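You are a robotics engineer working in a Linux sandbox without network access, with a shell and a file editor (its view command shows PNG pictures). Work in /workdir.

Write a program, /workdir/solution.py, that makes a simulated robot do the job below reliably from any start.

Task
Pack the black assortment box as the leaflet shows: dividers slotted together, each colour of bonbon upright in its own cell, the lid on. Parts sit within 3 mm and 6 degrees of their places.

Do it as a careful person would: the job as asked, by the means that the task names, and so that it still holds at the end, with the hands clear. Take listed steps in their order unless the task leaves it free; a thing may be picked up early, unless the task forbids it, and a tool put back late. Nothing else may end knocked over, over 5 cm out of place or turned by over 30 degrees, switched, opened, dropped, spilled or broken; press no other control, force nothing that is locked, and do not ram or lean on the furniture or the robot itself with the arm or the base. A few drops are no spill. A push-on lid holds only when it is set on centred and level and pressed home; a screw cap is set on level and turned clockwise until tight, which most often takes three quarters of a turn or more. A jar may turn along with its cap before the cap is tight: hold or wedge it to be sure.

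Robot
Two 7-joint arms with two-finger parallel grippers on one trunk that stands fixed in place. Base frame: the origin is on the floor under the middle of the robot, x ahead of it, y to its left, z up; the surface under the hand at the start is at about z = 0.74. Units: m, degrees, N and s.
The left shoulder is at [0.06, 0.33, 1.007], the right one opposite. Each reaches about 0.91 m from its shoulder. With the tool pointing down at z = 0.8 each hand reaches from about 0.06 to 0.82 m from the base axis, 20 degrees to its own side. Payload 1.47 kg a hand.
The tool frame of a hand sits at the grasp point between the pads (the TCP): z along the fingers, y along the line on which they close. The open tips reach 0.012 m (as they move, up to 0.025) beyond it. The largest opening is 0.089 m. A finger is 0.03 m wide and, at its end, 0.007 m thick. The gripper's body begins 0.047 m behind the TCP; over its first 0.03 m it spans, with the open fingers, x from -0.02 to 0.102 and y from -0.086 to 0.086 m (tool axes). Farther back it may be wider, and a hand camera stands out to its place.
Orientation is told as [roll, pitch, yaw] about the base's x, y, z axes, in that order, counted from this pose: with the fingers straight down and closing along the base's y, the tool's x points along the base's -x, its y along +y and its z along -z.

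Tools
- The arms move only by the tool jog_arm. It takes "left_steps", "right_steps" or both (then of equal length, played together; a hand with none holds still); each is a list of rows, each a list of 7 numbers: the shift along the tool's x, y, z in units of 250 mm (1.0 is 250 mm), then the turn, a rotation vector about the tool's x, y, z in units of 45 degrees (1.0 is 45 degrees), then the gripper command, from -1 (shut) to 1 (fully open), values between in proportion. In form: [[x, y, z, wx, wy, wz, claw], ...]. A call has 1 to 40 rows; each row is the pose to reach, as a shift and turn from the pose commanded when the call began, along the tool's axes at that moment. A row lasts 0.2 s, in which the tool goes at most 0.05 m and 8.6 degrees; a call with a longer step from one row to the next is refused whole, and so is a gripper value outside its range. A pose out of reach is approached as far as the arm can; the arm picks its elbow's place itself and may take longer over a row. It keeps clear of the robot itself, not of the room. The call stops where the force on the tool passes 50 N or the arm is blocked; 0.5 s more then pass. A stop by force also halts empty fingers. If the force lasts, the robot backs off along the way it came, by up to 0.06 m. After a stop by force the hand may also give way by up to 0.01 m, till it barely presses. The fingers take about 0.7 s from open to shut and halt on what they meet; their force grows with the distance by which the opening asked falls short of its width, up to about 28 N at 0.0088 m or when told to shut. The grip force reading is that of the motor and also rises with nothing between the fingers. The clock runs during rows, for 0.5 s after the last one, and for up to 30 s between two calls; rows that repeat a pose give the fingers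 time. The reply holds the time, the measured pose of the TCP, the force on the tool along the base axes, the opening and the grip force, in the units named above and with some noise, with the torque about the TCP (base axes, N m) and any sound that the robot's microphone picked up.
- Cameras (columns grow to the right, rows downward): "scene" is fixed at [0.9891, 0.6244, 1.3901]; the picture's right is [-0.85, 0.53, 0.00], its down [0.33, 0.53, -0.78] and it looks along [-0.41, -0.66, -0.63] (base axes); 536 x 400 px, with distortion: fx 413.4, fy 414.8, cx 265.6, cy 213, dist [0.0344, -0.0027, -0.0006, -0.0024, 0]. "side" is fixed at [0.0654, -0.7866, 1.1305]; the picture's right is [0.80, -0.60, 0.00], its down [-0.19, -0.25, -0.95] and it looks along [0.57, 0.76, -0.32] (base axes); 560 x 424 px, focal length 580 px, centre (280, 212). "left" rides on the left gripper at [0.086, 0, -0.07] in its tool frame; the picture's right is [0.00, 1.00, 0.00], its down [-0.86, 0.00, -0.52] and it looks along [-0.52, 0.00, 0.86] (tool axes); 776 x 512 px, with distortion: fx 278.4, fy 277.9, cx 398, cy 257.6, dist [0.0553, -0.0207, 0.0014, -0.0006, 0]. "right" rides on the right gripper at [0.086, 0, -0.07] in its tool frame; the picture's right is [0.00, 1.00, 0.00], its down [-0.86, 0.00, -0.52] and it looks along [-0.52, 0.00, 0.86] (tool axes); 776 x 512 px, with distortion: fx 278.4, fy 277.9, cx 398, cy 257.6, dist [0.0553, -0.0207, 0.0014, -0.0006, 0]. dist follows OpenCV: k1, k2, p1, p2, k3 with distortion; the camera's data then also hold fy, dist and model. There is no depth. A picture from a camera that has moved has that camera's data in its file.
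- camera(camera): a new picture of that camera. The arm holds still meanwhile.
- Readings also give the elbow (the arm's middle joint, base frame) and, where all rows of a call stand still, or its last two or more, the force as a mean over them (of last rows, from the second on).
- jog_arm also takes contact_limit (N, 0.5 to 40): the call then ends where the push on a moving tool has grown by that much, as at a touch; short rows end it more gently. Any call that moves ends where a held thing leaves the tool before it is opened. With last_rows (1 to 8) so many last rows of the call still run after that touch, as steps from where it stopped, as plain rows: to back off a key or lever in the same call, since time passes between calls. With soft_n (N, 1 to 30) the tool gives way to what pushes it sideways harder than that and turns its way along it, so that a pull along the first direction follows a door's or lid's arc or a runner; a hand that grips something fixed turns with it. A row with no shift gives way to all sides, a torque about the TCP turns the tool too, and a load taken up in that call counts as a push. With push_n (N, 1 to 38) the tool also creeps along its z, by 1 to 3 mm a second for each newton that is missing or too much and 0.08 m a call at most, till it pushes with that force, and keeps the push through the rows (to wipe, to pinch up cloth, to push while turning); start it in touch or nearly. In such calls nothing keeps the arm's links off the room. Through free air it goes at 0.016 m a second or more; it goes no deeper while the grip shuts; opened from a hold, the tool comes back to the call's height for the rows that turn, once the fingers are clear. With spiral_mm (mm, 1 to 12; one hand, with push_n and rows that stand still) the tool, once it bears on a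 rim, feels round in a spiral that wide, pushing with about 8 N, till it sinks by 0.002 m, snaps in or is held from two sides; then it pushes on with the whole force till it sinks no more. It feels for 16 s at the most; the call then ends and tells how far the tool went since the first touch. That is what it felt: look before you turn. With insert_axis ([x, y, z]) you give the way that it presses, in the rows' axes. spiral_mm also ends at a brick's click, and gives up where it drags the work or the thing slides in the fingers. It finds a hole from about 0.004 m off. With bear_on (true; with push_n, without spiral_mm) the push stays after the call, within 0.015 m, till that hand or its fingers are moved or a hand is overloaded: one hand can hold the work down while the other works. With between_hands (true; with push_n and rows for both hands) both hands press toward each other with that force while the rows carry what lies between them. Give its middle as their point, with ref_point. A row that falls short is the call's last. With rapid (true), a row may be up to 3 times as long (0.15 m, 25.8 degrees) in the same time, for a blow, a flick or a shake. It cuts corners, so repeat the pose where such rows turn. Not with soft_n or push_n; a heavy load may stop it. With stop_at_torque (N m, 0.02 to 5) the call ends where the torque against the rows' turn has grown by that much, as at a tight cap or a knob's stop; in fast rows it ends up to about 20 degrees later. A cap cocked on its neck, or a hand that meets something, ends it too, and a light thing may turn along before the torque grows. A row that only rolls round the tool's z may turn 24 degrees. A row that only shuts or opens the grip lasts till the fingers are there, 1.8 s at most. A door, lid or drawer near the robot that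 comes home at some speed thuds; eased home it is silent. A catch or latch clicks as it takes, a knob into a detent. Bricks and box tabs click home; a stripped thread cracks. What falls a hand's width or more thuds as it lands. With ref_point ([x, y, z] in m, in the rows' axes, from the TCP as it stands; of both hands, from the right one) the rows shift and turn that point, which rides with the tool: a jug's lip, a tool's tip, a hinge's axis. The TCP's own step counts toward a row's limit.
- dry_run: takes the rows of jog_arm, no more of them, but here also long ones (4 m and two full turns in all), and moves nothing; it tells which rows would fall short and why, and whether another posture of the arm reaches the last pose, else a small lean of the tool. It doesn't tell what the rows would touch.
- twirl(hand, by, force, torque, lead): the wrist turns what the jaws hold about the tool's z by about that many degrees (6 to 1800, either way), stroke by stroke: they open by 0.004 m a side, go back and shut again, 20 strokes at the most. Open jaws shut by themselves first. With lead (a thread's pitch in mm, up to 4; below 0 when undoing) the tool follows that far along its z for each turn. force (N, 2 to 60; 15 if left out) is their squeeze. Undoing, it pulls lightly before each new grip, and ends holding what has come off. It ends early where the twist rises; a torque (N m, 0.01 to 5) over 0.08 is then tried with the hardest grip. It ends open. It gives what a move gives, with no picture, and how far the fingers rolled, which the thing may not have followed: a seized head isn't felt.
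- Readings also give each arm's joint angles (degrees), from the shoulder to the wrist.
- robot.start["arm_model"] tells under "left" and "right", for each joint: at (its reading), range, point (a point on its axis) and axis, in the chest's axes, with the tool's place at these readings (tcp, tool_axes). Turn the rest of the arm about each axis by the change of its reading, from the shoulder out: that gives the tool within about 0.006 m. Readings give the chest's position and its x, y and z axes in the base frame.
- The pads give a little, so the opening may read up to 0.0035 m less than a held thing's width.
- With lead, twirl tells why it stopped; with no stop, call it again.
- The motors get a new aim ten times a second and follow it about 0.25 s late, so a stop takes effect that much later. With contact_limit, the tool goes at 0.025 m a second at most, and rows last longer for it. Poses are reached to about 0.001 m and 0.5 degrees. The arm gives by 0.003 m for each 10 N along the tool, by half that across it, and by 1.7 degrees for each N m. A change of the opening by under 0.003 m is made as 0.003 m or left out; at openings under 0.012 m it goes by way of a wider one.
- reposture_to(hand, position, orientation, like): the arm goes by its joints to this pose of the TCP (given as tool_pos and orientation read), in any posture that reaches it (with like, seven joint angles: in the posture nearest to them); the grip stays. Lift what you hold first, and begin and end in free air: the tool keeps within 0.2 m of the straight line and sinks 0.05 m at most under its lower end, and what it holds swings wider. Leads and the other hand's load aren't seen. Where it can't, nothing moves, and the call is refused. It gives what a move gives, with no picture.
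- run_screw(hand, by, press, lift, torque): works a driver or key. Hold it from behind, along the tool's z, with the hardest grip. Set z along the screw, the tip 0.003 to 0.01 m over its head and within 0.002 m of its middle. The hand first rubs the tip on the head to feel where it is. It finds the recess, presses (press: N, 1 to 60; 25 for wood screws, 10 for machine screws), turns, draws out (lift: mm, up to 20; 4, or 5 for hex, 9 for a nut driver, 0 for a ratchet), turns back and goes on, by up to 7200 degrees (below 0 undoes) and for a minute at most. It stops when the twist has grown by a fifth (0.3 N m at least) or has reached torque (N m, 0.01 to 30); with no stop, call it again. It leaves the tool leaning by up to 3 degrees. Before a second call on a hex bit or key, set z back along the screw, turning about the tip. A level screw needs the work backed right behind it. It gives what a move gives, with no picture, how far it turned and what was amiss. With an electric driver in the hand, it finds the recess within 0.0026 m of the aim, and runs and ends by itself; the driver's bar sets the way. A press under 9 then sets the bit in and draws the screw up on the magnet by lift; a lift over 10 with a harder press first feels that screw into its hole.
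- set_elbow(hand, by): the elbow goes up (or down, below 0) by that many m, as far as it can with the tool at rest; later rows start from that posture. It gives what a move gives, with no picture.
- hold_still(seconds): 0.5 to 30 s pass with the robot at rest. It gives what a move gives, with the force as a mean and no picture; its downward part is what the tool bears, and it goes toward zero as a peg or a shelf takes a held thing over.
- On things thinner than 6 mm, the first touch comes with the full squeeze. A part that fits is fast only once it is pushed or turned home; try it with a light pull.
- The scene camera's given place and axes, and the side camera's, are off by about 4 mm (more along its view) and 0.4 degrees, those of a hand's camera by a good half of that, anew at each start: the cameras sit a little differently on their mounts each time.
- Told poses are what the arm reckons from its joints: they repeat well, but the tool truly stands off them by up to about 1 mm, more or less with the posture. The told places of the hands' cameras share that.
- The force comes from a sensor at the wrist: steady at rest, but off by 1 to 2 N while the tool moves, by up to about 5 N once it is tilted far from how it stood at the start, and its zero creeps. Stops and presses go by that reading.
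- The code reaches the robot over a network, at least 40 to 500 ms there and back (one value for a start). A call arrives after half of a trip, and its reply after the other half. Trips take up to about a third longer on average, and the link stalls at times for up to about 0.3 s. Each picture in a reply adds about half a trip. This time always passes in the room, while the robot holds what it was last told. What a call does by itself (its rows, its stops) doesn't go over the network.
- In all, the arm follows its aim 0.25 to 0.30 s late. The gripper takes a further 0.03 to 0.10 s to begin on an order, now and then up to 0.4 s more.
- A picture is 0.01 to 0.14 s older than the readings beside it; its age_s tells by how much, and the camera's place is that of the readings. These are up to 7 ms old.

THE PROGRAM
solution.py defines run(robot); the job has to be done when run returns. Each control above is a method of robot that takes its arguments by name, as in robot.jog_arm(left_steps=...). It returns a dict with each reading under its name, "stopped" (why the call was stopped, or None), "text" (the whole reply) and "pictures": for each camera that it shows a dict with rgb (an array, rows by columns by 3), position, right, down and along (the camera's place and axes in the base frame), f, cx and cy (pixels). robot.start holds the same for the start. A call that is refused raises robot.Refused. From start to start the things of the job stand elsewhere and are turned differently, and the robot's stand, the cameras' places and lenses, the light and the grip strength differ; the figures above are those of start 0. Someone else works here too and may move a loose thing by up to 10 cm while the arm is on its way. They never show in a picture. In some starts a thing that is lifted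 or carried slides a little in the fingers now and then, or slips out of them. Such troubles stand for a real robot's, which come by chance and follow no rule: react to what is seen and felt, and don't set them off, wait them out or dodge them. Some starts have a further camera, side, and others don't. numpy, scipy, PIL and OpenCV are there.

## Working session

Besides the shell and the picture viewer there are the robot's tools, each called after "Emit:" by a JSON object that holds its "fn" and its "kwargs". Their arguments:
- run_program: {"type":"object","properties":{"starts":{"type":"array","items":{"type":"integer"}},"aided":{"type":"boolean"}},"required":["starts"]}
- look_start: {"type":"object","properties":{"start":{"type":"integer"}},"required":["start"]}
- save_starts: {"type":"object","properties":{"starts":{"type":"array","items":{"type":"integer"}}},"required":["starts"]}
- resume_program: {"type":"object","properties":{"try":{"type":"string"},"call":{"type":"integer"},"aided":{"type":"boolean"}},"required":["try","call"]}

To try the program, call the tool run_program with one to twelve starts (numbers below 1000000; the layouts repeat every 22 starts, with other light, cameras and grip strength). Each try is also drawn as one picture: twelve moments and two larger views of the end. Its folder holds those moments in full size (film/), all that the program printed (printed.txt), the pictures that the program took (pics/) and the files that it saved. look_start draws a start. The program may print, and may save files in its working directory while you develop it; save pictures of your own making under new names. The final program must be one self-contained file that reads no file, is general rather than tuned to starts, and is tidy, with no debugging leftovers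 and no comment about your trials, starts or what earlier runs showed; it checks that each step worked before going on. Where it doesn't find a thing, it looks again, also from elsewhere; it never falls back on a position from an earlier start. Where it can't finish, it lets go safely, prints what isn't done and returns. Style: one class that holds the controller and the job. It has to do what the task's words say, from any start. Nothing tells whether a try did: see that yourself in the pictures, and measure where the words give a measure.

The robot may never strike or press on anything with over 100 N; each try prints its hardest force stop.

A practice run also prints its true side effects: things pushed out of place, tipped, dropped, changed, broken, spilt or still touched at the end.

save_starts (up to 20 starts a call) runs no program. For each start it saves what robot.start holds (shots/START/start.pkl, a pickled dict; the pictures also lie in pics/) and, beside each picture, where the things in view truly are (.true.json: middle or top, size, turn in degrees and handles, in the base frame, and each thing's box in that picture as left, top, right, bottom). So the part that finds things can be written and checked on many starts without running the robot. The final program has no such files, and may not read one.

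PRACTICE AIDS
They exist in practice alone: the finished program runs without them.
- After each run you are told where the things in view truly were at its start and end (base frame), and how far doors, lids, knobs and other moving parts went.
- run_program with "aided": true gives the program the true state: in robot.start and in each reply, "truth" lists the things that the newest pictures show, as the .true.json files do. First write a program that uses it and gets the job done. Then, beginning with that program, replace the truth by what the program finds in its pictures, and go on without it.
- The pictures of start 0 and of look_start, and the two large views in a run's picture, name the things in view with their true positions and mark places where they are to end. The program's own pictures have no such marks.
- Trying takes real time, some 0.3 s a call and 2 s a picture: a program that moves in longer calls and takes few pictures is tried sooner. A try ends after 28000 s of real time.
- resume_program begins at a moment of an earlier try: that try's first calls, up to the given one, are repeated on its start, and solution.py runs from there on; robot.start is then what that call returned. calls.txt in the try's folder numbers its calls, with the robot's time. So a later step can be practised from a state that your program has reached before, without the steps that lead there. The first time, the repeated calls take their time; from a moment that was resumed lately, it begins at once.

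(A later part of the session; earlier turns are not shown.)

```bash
            way = self.path(hand, above(start), 0.016) + [above(start)] + detour + detour[-1:]
            way += self.path(hand, goal, 0.02, way[-1])
            arrived = self.jog({hand: [frame((a + (b - a) * k / count)[:3, 3], b[:3, :3])
                                       for a, b in zip([start] + way, way)
                                       for count in [int(apart(a, b) / 0.047) + 1] for k in range(1, count + 1)]})
        return arrived or (not self.readings['stopped'] and apart(goal, self.tool[hand]) < 0.03 and self.move(hand, goal, 0.02))

    def travel(self, hand, goal):
        """Glides to a pose; where the arm falls short, it tries once more from an easy posture."""
        if self.glide(hand, goal):
            return True
        if self.readings['stopped']:
            return False
        self.rest(hand)
        return self.glide(hand, goal)

    def unwind(self, hand, place):
        """Brings an arm that has got twisted, or has fallen short of a place, there in its easy posture."""
        twisted = abs(np.subtract(self.readings[hand + '_joint angles'], EASY_JOINTS)).max() > 55
        if twisted or norm(self.tool[hand][:3, 3] - place) > 0.03:
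            if self.tool[hand][2, 3] < 0.9:
                self.move(hand, raised(self.tool[hand], 0.1))
            with suppress(self.robot.Refused):
                self.read(self.robot.reposture_to(hand=hand, position=list(place), orientation=[0, 0, 180], like=EASY_JOINTS))
            self.aim[hand] = self.tool[hand]

    def rest(self, hand):
        home = (0.38, 0.46 * HANDS[hand], 0.98)
        if apart(self.tool[hand], frame(home)) > 0.03:
            self.glide(hand, pointing(home, 180))
        self.unwind(hand, home)

    def park(self, but=None):
        for hand in HANDS:
            if hand != but:
                self.rest(hand)

    # Looking

    def look(self, hand):
        picture = self.robot.camera(camera=hand)['pictures'][hand]
        self.tool[hand] = told_camera(picture) @ inv(self.told[hand])
        return make_view(picture, self.tool[hand], self.mount[hand], self.readings[hand + '_finger_gap'])

    def look_down(self, hand, place, height):
        """A view from straight over a place on the table, with the hand held as is easiest."""
        def cost(tool):
            return self.strain(hand, tool) + abs(lean(tool) - 165) / 40 - 0.2 * tool[:3, 0] @ self.aim[hand][:3, 0]

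        eye = np.array((*place[:2], TABLE + height))
        tools = [pointing((0, 0, 0), yaw, tilt) for yaw in range(0, 360, 30) for tilt in (5, 15, 25)]
        self.park(but=hand)
        self.travel(hand, min((frame(eye - apply(tool, CAMERA[:3, 3])) @ tool for tool in tools), key=cost))
        return self.look(hand)

    def survey(self, stations):
        """The views of both hands from a round of places."""
        views = {hand: [] for hand in HANDS}
        for x, y, z, yaw, tilt in stations:
            self.jog({hand: self.path(hand, pointing((x, side * y, z), 180 + side * yaw, tilt))
                      for hand, side in HANDS.items()})
            for hand, side in HANDS.items():
                if tilt == 0:
                    self.unwind(hand, (x, side * y, z))
                views[hand].append(self.look(hand))
        return views

    def get_bearings(self):
        """Calibrates the hand cameras, finds the box and the parts, and maps what is in the way."""
        views = []
        first = {hand: make_view(self.robot.start['pictures'][hand], self.tool[hand], CAMERA, OPEN) for hand in HANDS}
        for stations in ROUNDS:
            for hand, seen in self.survey(stations).items():
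                if stations is ROUNDS[0]:
                    seen.insert(0, first[hand])
                    self.mount[hand] = fit_mount(seen)
                views += [changed(view, camera=view.tool @ self.mount[hand]) for view in seen]
            if self.find_box(views):
                break
        else:
            raise RuntimeError('the box was not found')

        grid, bare = table_grid(MAP_CELL), bare_table(views)
        big = ~bare & ~within(self.box, (0.11, 0.075), grid) & (grid[..., 0] > 0.55)
        self.to_tall = distance_map(big & (distance_map(distance_map(~big) > 0.075) < 0.105))
        for view in views:
            self.notice(view)
        for thing in self.obstacles():
            if thing.name in FLAVOURS:
                bare |= norm(grid[..., :2] - thing.pose[:2, 3], axis=2) < 0.028
        self.to_low = distance_map(~bare)

    def find_box(self, views):
        boxes = good((box for view in views for box in find_boxes(view)), 0, 0)
        if boxes:
            self.box = frame((*boxes[0].pose[:2, 3], TABLE)) @ turn(Z, bearing(boxes[0].pose[:, 0]) % 180 - 180)
        return bool(boxes)

    def refit_box(self, view):
        """The box as this hand sees it from where it stands; None if it isn't where it was."""
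        box = fit_thing('box', self.box, [view], (2.5, 2.5, 0.8, 0, 0, 0.8), (7, 4, 2, 2))
        if box.share < 0.5 or box.count < 40:
            return None
        self.box = frame((*box.pose[:2, 3], TABLE), box.pose[:3, :3])
        return box.pose

    def is_open_table(self, points):
        return (read_map(self.to_tall, points) > 0) & ~within(self.box, BOX_OUTSIDE, points)

    def notice(self, view):
        """Notes the loose things that a view shows, and returns them."""
        things = [thing for thing in find_dividers(view) + find_lids(view) + find_bonbons(view, self.is_open_table)
                  if self.is_open_table(thing.pose[:3, 3])]
        for thing in things:
            same = self.sightings_of(thing)
            thing.range = apart(view.camera, thing.pose)
            nearest = min([thing] + same, key=lambda seen: seen.range - 0.05 * (seen is thing))
            self.forget(*same)
            self.sightings.append(changed(nearest, votes=thing.share ** 3 + sum(old.votes for old in same)))
        return things

    def remember(self, thing):
        """Notes a thing that has been studied closely, so that no mere glance overrules it."""
        self.forget(*self.sightings_of(thing))
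        self.sightings.append(changed(thing, range=0.0, votes=20.0))

    def sightings_of(self, thing):
        return [seen for seen in self.sightings if seen.name == thing.name and apart(seen.pose, thing.pose) < 0.022]

    def forget(self, *things):
        self.sightings = [seen for seen in self.sightings if all(seen is not thing for thing in things)]

    def obstacles(self):
        """The box, what is in it, and the loose things that were seen clearly."""
        return ([Record(name='box', pose=self.box)] + [Record(name=name, pose=self.box @ seat) for name, seat in self.done]
                + [seen for seen in self.sightings if seen.votes > 0.5])

    def search(self, name, place):
        """Looks from two sides for a thing that has fallen, or has been moved, near a place."""
        hand = 'left' if place[1] > -0.02 else 'right'
        views = [self.look_down(hand, place + shift, 0.23) for shift in [(-0.035, -0.035, 0), (0.035, 0.035, 0)]]
        if self.refit_box(views[1]) is None:
            self.find_box(views)
        self.go_through(name, views)

    def go_through(self, name, views):
        """Notes what views of one hand show, and a divider of this name that is out of its holder."""
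        known = [thing for thing in self.obstacles() if thing.name in DIVIDERS]
        fallen = find_fallen(name, views, known, lambda points: read_map(self.to_tall, points) > 0) if name in DIVIDERS else []
        for view in views:
            self.notice(view)
        for divider in fallen:
            if not any(abs(seen.pose[2, 3] - divider.pose[2, 3]) < 0.003 > lean(divider.pose) / 2000
                       for seen in self.sightings_of(divider)):
                self.remember(divider)

    def locate(self, name):
        """The surest sighting of a thing; without one, looks where it was last and then all over the table."""
        def surest(votes):
            return max((seen for seen in self.sightings if seen.name == name and seen.votes > votes),
                       key=lambda seen: seen.votes, default=None)

        if not surest(0.6) and name in self.last_seen:
            self.search(name, self.last_seen[name])
        for stations, votes in zip(ROUNDS, (0.6, 0.6, 0.0)):
            if not surest(votes):
                self.park()
                for views in self.survey(stations).values():
                    self.go_through(name, views)
        if not surest(0.0):
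            raise RuntimeError(f'the {name} was not found')
        self.last_seen[name] = surest(0.0).pose[:3, 3]
        return surest(0.0)

    # Planning

    def room(self, tool):
        """How far the hand is from the leaflet, which leans back, and from other big things."""
        points = apply(tool, BODY_POINTS)
        return read_map(self.to_tall, points - 0.3 * (points[:, 2:] - TABLE) * X).min() - MAP_CELL

    def strain(self, hand, tool):
        """The cost of a tool pose for an arm: reach, twist and room."""
        low, high = posture(hand, tool), posture(hand, tool @ frame(-HOVER * Z))
        return (3 * shortfall(min(low.spare, high.spare) - 0.003, 0.025) + 2 * shortfall(165 - abs(low.twist), 70)
                + 4 * shortfall(self.room(tool) - 0.002, 0.04) - 1.5 * min(low.spare, 0.15)
                + shortfall(apply(tool, BODY_POINTS)[:, 2].min() - TABLE - 0.03, 0.025))

    def crowding(self, thing, grip):
        """The cost of the hand coming near other things in a grip, or of trying a failed grip again."""
        tool = thing.pose @ grip.pose
        fingers, body = apply(tool, finger_points(grip.wide)), apply(tool, BODY_POINTS)
        others = [other for other in self.obstacles() if other.name != thing.name or apart(other.pose, thing.pose) > 0.022]
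        nearest = min(distance_to(other, np.r_[fingers, body]).min() for other in others)
        low = np.maximum(read_map(self.to_low, fingers), fingers[:, 2] - TABLE - 0.014)
        return (5 * (1 - min(nearest, 0.016) / 0.016) ** 2 + 4 * (1 - low / 0.014).clip(0).mean()
                + 2 * shortfall(fingers[:, 2].min() - TABLE + 0.004, 0.01)
                + (np.degrees(tool[2, 1]) / 5) ** 2 * (thing.name in FLAVOURS)
                + 3 * sum(apart(tool, bad) < 0.008 and abs(tool[:3, 1] @ bad[:3, 1]) > 0.9 for bad in self.bad_grips))

    def plan(self, thing, grips, places):
        """The cheapest hand, grip and place in the box for a thing."""
        plans = [Record(name=thing.name, hand=hand, grip=grip, cost=cost + self.strain(hand, thing.pose @ grip.pose))
                 for grip in grips for cost in [grip.cost + self.crowding(thing, grip)] for hand in grip.hands]
        best = None
        for plan in sorted(plans, key=lambda plan: plan.cost):
            if best and plan.cost > best.cost + 0.3:
                break
            if not plan.grip.makeshift:
                cost, plan.place = min(((self.strain(plan.hand, self.box @ place @ plan.grip.pose), place)
                                        for place in places), key=lambda pair: pair[0])
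                plan.cost += cost
            best = plan if not best or plan.cost < best.cost else best
        return best

    # Taking and letting go

    def fetch(self, name, places):
        """Finds a thing and gets it into a hand so that it can go to one of the places."""
        for _ in range(12):
            thing = self.locate(name)
            plan = self.plan(thing, grips_for(thing), places)
            if plan.cost > 40:
                self.forget(thing)
                continue
            self.park(but=plan.hand)
            load = self.take(thing, plan)
            if load and load.grip.makeshift:
                load = self.hand_over(load, places) if name in DIVIDERS else None
                if not load:
                    self.start_afresh(name, plan.hand)
            if load:
                return load
        raise RuntimeError(f'the {name} could not be gripped')

    def take(self, thing, plan):
        """Studies a thing from above and again with the fingers round it, then grips it. Returns the load."""
        hand, grip = plan.hand, plan.grip
        self.gap[hand] = grip.wide
        if not self.travel(hand, thing.pose @ grip.pose @ frame(-HOVER * Z)):
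            self.bad_grips.append(thing.pose @ grip.pose)
            return None
        view = self.look(hand)
        seen = self.confirm(thing, view)
        if not seen or self.crowding(seen, grip) > plan.cost + 2:
            return None
        goal = seen.pose @ grip.pose @ frame(-0.005 * (grip.width == HIGH) * Z)
        near = self.path(hand, goal @ frame(-0.032 * Z), 0.01)
        reached = self.jog({hand: near + self.path(hand, goal, 0.005, near[-1])}, contact_limit=4)
        seen = self.study(seen, [view, self.look(hand)])
        if seen.share < 0.55:
            self.forget(*self.sightings_of(thing))
        elif seen.pose[:3, 2] @ thing.pose[:3, 2] < 0.96:
            self.remember(seen)
        elif reached and self.close_on(hand, seen.pose @ grip.pose, grip):
            self.forget(*self.sightings_of(seen))
            self.loads[hand] = changed(plan, held=self.squared(inv(self.tool[hand]) @ seen.pose, grip))
            return self.loads[hand]
        else:
            self.bad_grips.append(seen.pose @ grip.pose)
        self.let_go(hand, grip.wide)
        return None

    def confirm(self, thing, view):
        """The thing as a close view shows it, if it is still where it was thought to be."""
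        near = [other for other in self.notice(view) if other.name == thing.name and apart(other.pose, thing.pose) < 0.015]
        if near and thing.name in FLAVOURS:
            return refine(changed(thing, pose=frame(near[0].pose[:3, 3], thing.pose[:3, :3])), [view])
        seen = refine(thing, [view], (8, 5, 3, 2))
        if seen.share > 0.65 and seen.doubt[0] < 0.0015 and apart(seen.pose, thing.pose) < 0.012:
            if thing.name not in FLAVOURS or has_its_colour(seen, view):
                return seen
        self.forget(*self.sightings_of(thing))
        if near:
            self.remember(near[0])
        return None

    @staticmethod
    def study(thing, views):
        if thing.name in FLAVOURS:
            return best_stance(thing, views)
        seen = refine(thing, views)
        return right_way_up(seen, views) if thing.name in DIVIDERS and lean(thing.pose) > 42 else seen

    def close_on(self, hand, goal, grip):
        """Centres the fingers and closes them; True if they then hold the thing's width."""
        if grip.width == HIGH:
            self.settle(hand, goal @ frame(-0.004 * Z), 0.001)
            self.move(hand, goal @ frame(0.002 * Z), 0.0008, contact_limit=1.5)
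        elif not self.settle(hand, goal, 0.001):
            return False
        self.set_gap(hand, grip.tight)
        return self.holding(hand, grip)

    def holding(self, hand, grip):
        gap = self.readings[hand + '_finger_gap']
        return max(grip.tight + 0.0008, grip.width - 0.004) < gap < grip.width + 0.003

    @staticmethod
    def squared(held, grip):
        """A pose in the hand once the fingers have centred the thing and squared it up."""
        meant = inv(grip.pose)
        change = Rotation.from_matrix(held[:3, :3] @ meant[:3, :3].T).as_rotvec(degrees=True)
        return frame((held[0, 3], meant[1, 3], held[2, 3]), (turn(Y, change[1]) @ meant)[:3, :3])

    def hand_over(self, load, places):
        """Passes a divider that is held by its edges to the other hand, which takes it by its faces."""
        giver, side = load.hand, HANDS[load.hand]
        taker = next(hand for hand in HANDS if hand != giver)
        self.move(giver, self.aim[giver] @ frame(-0.012 * Z), 0.004)
        meeting = frame((0.46, 0.015 * side, TABLE + 0.12)) @ turn(X, -45 * side) @ pointing((0, 0, 0), 180)
        if not self.holding(giver, load.grip) or not self.travel(giver, meeting) or not self.holding(giver, load.grip):
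            return None
        thing = Record(name=load.name, pose=self.tool[giver] @ load.held, in_holder=False)
        grips = [changed(grip, hands=(taker,)) for grip in face_grips(load.name) for tool in [thing.pose @ grip.pose]
                 if tool[0, 0] > 0.98 and abs(tool[0, 3] - meeting[0, 3]) > 0.03]
        passed = self.take(thing, self.plan(thing, grips, places))
        if passed:
            self.let_go(giver, 0.034)
        self.rest(giver if passed else taker)
        return passed

    def let_go(self, hand, gap):
        self.loads.pop(hand, None)
        self.set_gap(hand, gap)
        self.move(hand, self.aim[hand] @ frame(-0.045 * Z), 0.015)

    def set_down(self, load):
        """Stands a held thing on a free spot of the table, as upright as the wrist allows."""
        hand, spots = load.hand, table_grid(0.02).reshape(-1, 3)
        free = np.min([read_map(self.to_low, spots)] + [distance_to(thing, spots) for thing in self.obstacles()], 0)
        spot = spots[np.argmax(free.clip(0, 0.09) - 0.15 * norm(spots - (0.48, self.tool[hand][1, 3], TABLE), axis=1))]
        origin = spot + 0.016 * (load.name in FLAVOURS) * Z
        tools = [pointing((0, 0, 0), yaw, tilt) for yaw in range(0, 360, 30) for tilt in range(-20, 55, 5)]
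        goal = min((frame(origin - (tool @ load.held)[:3, 3]) @ tool for tool in tools),
                   key=lambda tool: self.strain(hand, tool) + lean(tool @ load.held) / 8 - lean(tool) / 100)
        if self.travel(hand, raised(goal, 0.015)):
            self.move(hand, raised(goal, -0.006), 0.0015, contact_limit=2)

    def empty(self, hand):
        """Sets down what a hand still holds and opens it."""
        load = self.loads.get(hand)
        if load and self.holding(hand, load.grip):
            self.set_down(load)
        if load:
            self.let_go(hand, load.grip.wide)

    def start_afresh(self, name, hand):
        """After a slip or a failed try: frees the hand and looks for the thing where it was last."""
        self.empty(hand)
        self.last_seen[name] = self.tool[hand][:3, 3]
        self.search(name, self.last_seen[name])

    # Putting things into the box

    def carry(self, load, height):
        """Brings a load over its place and sees how it lies in the hand. Returns the box's pose, or None."""
        hand = load.hand
        if not self.travel(hand, self.over(self.box, load, height)) or not self.holding(hand, load.grip):
            return None
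        view = self.look(hand)
        if load.name not in FLAVOURS:
            slack = (3, 2, 2, 2, 2, 1) if load.name == 'lid' else (3, 0.3, 0.7, 0, 0, 0.3)
            held = fit_thing(load.name, load.held, [changed(view, camera=self.mount[hand])], slack, (12, 6, 3, 2))
            load.held = held.pose if held.share > 0.6 else load.held
        box = self.refit_box(view)
        return self.box if box is None and load.name == 'lid' else box

    @staticmethod
    def over(box, load, height):
        """The tool pose that holds a load at this height over its place."""
        return raised(box @ load.place, height) @ inv(load.held)

    def slide_home(self, load, shifts, force):
        """Lowers a divider or the lid into its seat, a little to one side wherever it meets the rim."""
        hand = load.hand
        for shift in shifts:
            box = self.carry(load, 0.034)
            if box is None:
                return False
            aim = frame((box @ load.place)[:3, :3] @ (*shift, 0) / 1000) @ box
            self.move(hand, self.over(aim, load, 0.021), 0.005)
            self.move(hand, self.over(aim, load, -0.005), 0.0015, contact_limit=3)
            if (self.tool[hand] - self.over(aim, load, 0))[2, 3] < 0.012:
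                self.move(hand, raised(self.aim[hand], -0.014), 0.002, contact_limit=force)
                if (self.tool[hand] - self.over(aim, load, 0))[2, 3] < 0.007:
                    self.let_go(hand, load.grip.width + 0.012)
                    return self.is_seated(load, self.look(hand))
        return False

    def is_seated(self, load, view):
        box = self.refit_box(view) if load.name in DIVIDERS else None
        seat = (self.box if box is None else box) @ load.place
        seen = fit_thing(load.name, seat, [view], (0.5, 0.5, 4, 0, 3, 1) if load.name in DIVIDERS else (2, 2, 3, 1, 2, 2))
        return seen.share > 0.6 and (abs(seen.pose - seat)[:3, 3] < 0.003).all() and lean(seen.pose) < 5

    def drop_in(self, load):
        """Lets a bonbon go with the finger tips just over the dividers, as no cell has room for them."""
        hand = load.hand
        box = self.carry(load, 0.036)
        if box is None:
            return False
        goal = with_tips_at(self.over(box, load, 0), load.grip.width, box[2, 3] + FLOOR + HIGH + 0.0018)
        self.move(hand, goal, 0.004, contact_limit=4)
        if not self.settle(hand, goal, (0.0005, 0.0005, 0.001)) or not self.holding(hand, load.grip):
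            return False
        self.let_go(hand, 0.03)
        return self.centre_bonbons(hand, [load.name])

    def centre_bonbons(self, hand, names):
        """Looks down into these cells and pushes each bonbon to the middle; False if one doesn't stand there."""
        misses = 0
        for _ in range(4 + len(names)):
            middle = apply(self.box, np.mean([CELLS[name][:3, 3] for name in names], 0))
            view = self.look_down(hand, middle + (-0.02 * misses, 0, 0), 0.18)
            box = self.refit_box(view)
            seats = [(self.box if box is None else box) @ CELLS[name] for name in names]
            found = [find_in_cell(name, seat, view) for name, seat in zip(names, seats)]
            if not all(found):
                misses += 1
                if misses == 2:
                    return False
                continue
            offset, seat = max((((seen.pose - seat)[:3, 3] * (1, 1, 0), seat) for seen, seat in zip(found, seats)),
                               key=lambda pair: norm(pair[0]))
            if norm(offset) < 0.002:
                break
            hand = self.nudge(seat[:3, 3], offset)
        return True

    def nudge(self, middle, offset):
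        """Pushes a bonbon back by its offset with one finger tip, just over the dividers. Returns the hand used."""
        gap, height = 0.026, HIGH - DOME_HEIGHT + 0.0012
        hand, tool = min(((hand, with_tips_at(pointing(middle + offset, bearing(offset) + side), gap, middle[2] + height))
                          for hand in HANDS for side in (-90, 90)), key=lambda pair: self.strain(*pair))
        push = offset + unit(offset) * (gap / 2 - np.sqrt(DOME ** 2 - height ** 2))
        self.park(but=hand)
        self.gap[hand] = gap
        if self.travel(hand, raised(tool, 0.015)) and self.move(hand, tool, 0.003, contact_limit=3):
            self.settle(hand, tool, 0.0006)
            self.move(hand, frame(-push) @ self.aim[hand], 0.001, contact_limit=3)
        self.move(hand, frame(0.02 * Z + 0.004 * unit(offset)) @ self.aim[hand], 0.005)
        return hand

    def put(self, name, seat):
        """One step of the leaflet, tried afresh until the part is seen in its seat."""
        yaws = range(0, 360, 30 if name in FLAVOURS else 180)
        for _ in range(6):
            load = self.fetch(name, [seat @ turn(Z, yaw) for yaw in yaws])
            if name in FLAVOURS:
                placed = self.drop_in(load)
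            elif name in DIVIDERS:
                placed = self.slide_home(load, [(0, 0), (1.5, 0), (-1.5, 0), (3, 0), (-3, 0)], 6)
            else:
                placed = self.slide_home(load, [(0, 0), (1.5, 1.5), (-1.5, -1.5), (1.5, -1.5), (-1.5, 1.5)], 16)
            if placed:
                return
            self.start_afresh(name, load.hand)
        raise RuntimeError(f'the {name} would not go into its place')

    def pack(self):
        """Follows the leaflet; where a step can't be finished, lets go and tells what is left."""
        try:
            self.get_bearings()
            for name, seat in STEPS:
                if name == 'lid' and not self.centre_bonbons('left', list(CELLS)):
                    raise RuntimeError('a bonbon no longer stands in its cell')
                self.put(name, seat)
                self.done.append((name, seat))
        except (RuntimeError, self.robot.Refused) as trouble:
            print(f'Stopped: {trouble}. Not done: ' + ', '.join(name for name, _ in STEPS[len(self.done):]) + '.')
        if self.to_tall is not None:
            for hand in HANDS:
                self.empty(hand)
            self.park()


def run(robot):
    Packer(robot).pack()
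E
sed -i 's/^from itertools import product/from contextlib import suppress\nfrom itertools import product/' src/vision.py
cat > tools/devwrap.py <<'E'

# ---- development logging ----
import pickle as _pk, traceback as _tb, copy as _cp, glob as _gl
_log = open('log.txt', 'w'); _S = Record(n=0, views=[], packer=None, cur=[], states={})
def L(*a): print(*a, file=_log, flush=True)
def _r(v, k=1, n=1): return '[' + ' '.join(f'{x * k:.{n}f}' for x in np.ravel(v)) + ']'
def _rv(T): return Rotation.from_matrix(T[:3, :3]).as_rotvec(degrees=True)
_SKIP = ('<module>', 'run', 'pack', 'put', 'w', 'jog', '_jog', '_look', '<genexpr>', '_plan', '_fit', 'glide', 'move', 'traced', 'fetch', '<listcomp>')
def _who(): return '/'.join(f.name for f in _tb.extract_stack()[:-2] if f.name not in _SKIP and 'solution' in f.filename)
def _truth(name, p):
    c = [t for t in _S.cur if name.split()[0] in t['name']]
    if not c: return ''
    t = min(c, key=lambda t: norm(np.array(t['centre']) - p))
    return f"TRUE {_r(t['centre'], 1e3, 0)} y{t['yaw']:.0f} t{t['tilt']}"
class _Robot:
    def __init__(s, r): s.r = r; s.start = r.start; s.Refused = r.Refused
    def __getattr__(s, k):
        def w(**kw):
            try: o = getattr(s.r, k)(**kw)
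            except s.Refused as e: L('!! REFUSED', k, e); raise
            _S.n += 1; _S.last = o
            if k == 'camera': _S.cur = o.get('truth') or []
            if k == 'reposture_to': L(f"{_S.n} !! REPOSTURE {kw['hand']} {o[kw['hand'] + '_joint angles']} {o['stopped']}")
            return o
        return w
_jog0, _look0, _plan0, _fit0, _run0 = Packer.jog, Packer.look, Packer.plan, fit_thing, run
def _jog(s, paths, **o):
    r = _jog0(s, paths, **o); R = s.readings
    for h, p in paths.items():
        e = s.tool[h][:3, 3] - p[-1][:3, 3]
        note = [l[:170] for l in R['text'].split('\n') if not l.startswith(('left_', 'right_', 't:', 'chest', 'left joints', 'right joints'))]
        if any('left the tool' in l or 'reach' in l or 'blocked' in l or 'heard' in l or 'sound' in l for l in note): note.insert(0, '!!')
        L(f"{_S.n} t{R['t']:.0f} {_who()} {h[0]} {_r(s.tool[h][:3, 3], 1e3)} e{_r(e, 1e3)}{norm(_rv(s.tool[h] @ inv(p[-1]))):.1f} F{_r(R[h + '_wrist_force'])} g{R[h + '_finger_gap'] * 1e3:.1f}/{R[h + '_grasp_force']} q{_r(np.array(R[h + '_joint angles'])[[0, 2, 6]], 1, 0)}", *note)
    return r
def _look(s, h):
    v = _look0(s, h); p = _S.last['pictures'][h]
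    _S.views.append(dict(n=_S.n, hand=h, who=_who(), pic={k: x for k, x in p.items() if k != 'rgb'}, tool=v.tool, mount=s.mount[h], gap=v.gap, truth=_S.cur, box=s.box))
    _S.packer = s; L(f'{_S.n} LOOK {_who()} {h[0]}')
    if h in s.loads:
        ld = s.loads[h]; P = s.tool[h] @ ld.held; c = apply(P, {'lid': 0.026}.get(ld.name, 0.011 if ld.name in DIVIDERS else 0.001) * Z)
        T = [t for t in _S.cur if ld.name.split()[0] in t['name']]
        if T: t = min(T, key=lambda t: norm(t['centre'] - c)); L(f"   HELD {ld.name} true-thought(tool) {_r((t['centre'] - c) @ s.tool[h][:3, :3], 1e3)} tilt {t['tilt']} vs {lean(P):.0f}")
    return v
def _plan(s, thing, *a, **k):
    p = _plan0(s, thing, *a, **k); t = thing.pose @ p.grip.pose
    L(f'   PLAN {thing.name} {_r(thing.pose[:3, 3], 1e3, 0)} lean {lean(thing.pose):.0f} {p.hand} yaw {wrap(bearing(t[:, 1]) - 90):.0f} tilt {np.degrees(np.arcsin(t[2, 0])):.0f} cost {p.cost:.2f} crowd {s.crowding(thing, p.grip):.2f} room {s.room(t):.3f} twist {posture(p.hand, t).twist:.0f} spare {posture(p.hand, t).spare:.3f}')
    return p
def _line(f, pose, w):
    d = inv(pose) @ f.pose
    L(f'   FIT {w} {f.name} {_r(f.pose[:3, 3], 1e3)} y{bearing(f.pose[:, 0]):.1f} l{lean(f.pose):.1f} d{_r(f.pose[:3, 3] - pose[:3, 3], 1e3)}{_r(_rv(d))} {f.share:.2f}/{f.count}', _truth(f.name, f.pose[:3, 3]) if f.pose[2, 3] > .5 else '')
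def _fit(name, pose, views, *a, **k):
    f = _fit0(name, pose, views, *a, **k); w = _who()
    if 'find_' not in w and 'best_stance' not in w: _line(f, pose, w.replace('/refine', '').split('/')[-1])
    return f
Packer.jog, Packer.look, Packer.plan, fit_thing = _jog, _look, _plan, _fit
_bs0, _fc0, _ff0 = best_stance, find_in_cell, find_fallen
def best_stance(b, v): f = _bs0(b, v); _line(f, b.pose, 'stance'); return f
def find_in_cell(n, seat, v):
    f = _fc0(n, seat, v)
    _line(f, seat, 'CELL') if f else L('   !! CELL none', n); return f
def find_fallen(*a):
    fs = _ff0(*a)
    for f in fs: _line(f, f.pose, 'fallen')
    return fs
def _trace(name):
    f = getattr(Packer, name)
    def traced(s, *a, **k):
        if name == 'put': _S.states[_S.n] = _cp.deepcopy({k: v for k, v in vars(s).items() if k not in ('robot', 'readings')}); L('== PUT', a[0], 'at call', _S.n)
        elif name != 'take': L('   !!', name, *[x for x in a if isinstance(x, str)])
        r = f(s, *a, **k)
        if name == 'take' and not r: L('   !! take failed', a[0].name)
        return r
    setattr(Packer, name, traced)
for _n in ('put', 'take', 'search', 'nudge', 'hand_over', 'set_down', 'start_afresh'): _trace(_n)
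def dump():
    s = _S.packer; _S.states[_S.n] = {k: v for k, v in vars(s).items() if k not in ('robot', 'readings')}
    _pk.dump(dict(views=_S.views, mount=s.mount, to_tall=s.to_tall, to_low=s.to_low, sightings=s.sightings, states=_S.states), open('views.pkl', 'wb'))
def run(robot):
    try: _run0(_Robot(robot))
    except Exception: L('!!', _tb.format_exc()); print(_tb.format_exc()[-300:])
    dump()
def revive(robot, name, call):
    """A Packer as it was at a call where a put began (or at the end of that try)."""
    D = _pk.load(open(f'/workdir/runs/{name}/views.pkl', 'rb'))
    r = _Robot(robot); st = dict(r.hold_still(seconds=0.5)); st['pictures'] = {h: r.camera(camera=h)['pictures'][h] for h in HANDS}; r.start = st
    s = Packer(r); _S.packer = s
    if 'states' in D: vars(s).update(D['states'][call])
    else: s.mount = D['mount']; s.to_tall, s.to_low = D['to_tall'], D['to_low']; s.box = D['views'][-1]['box']
    return s
E
./build.sh dev
```

```text
1359 solution.py
```

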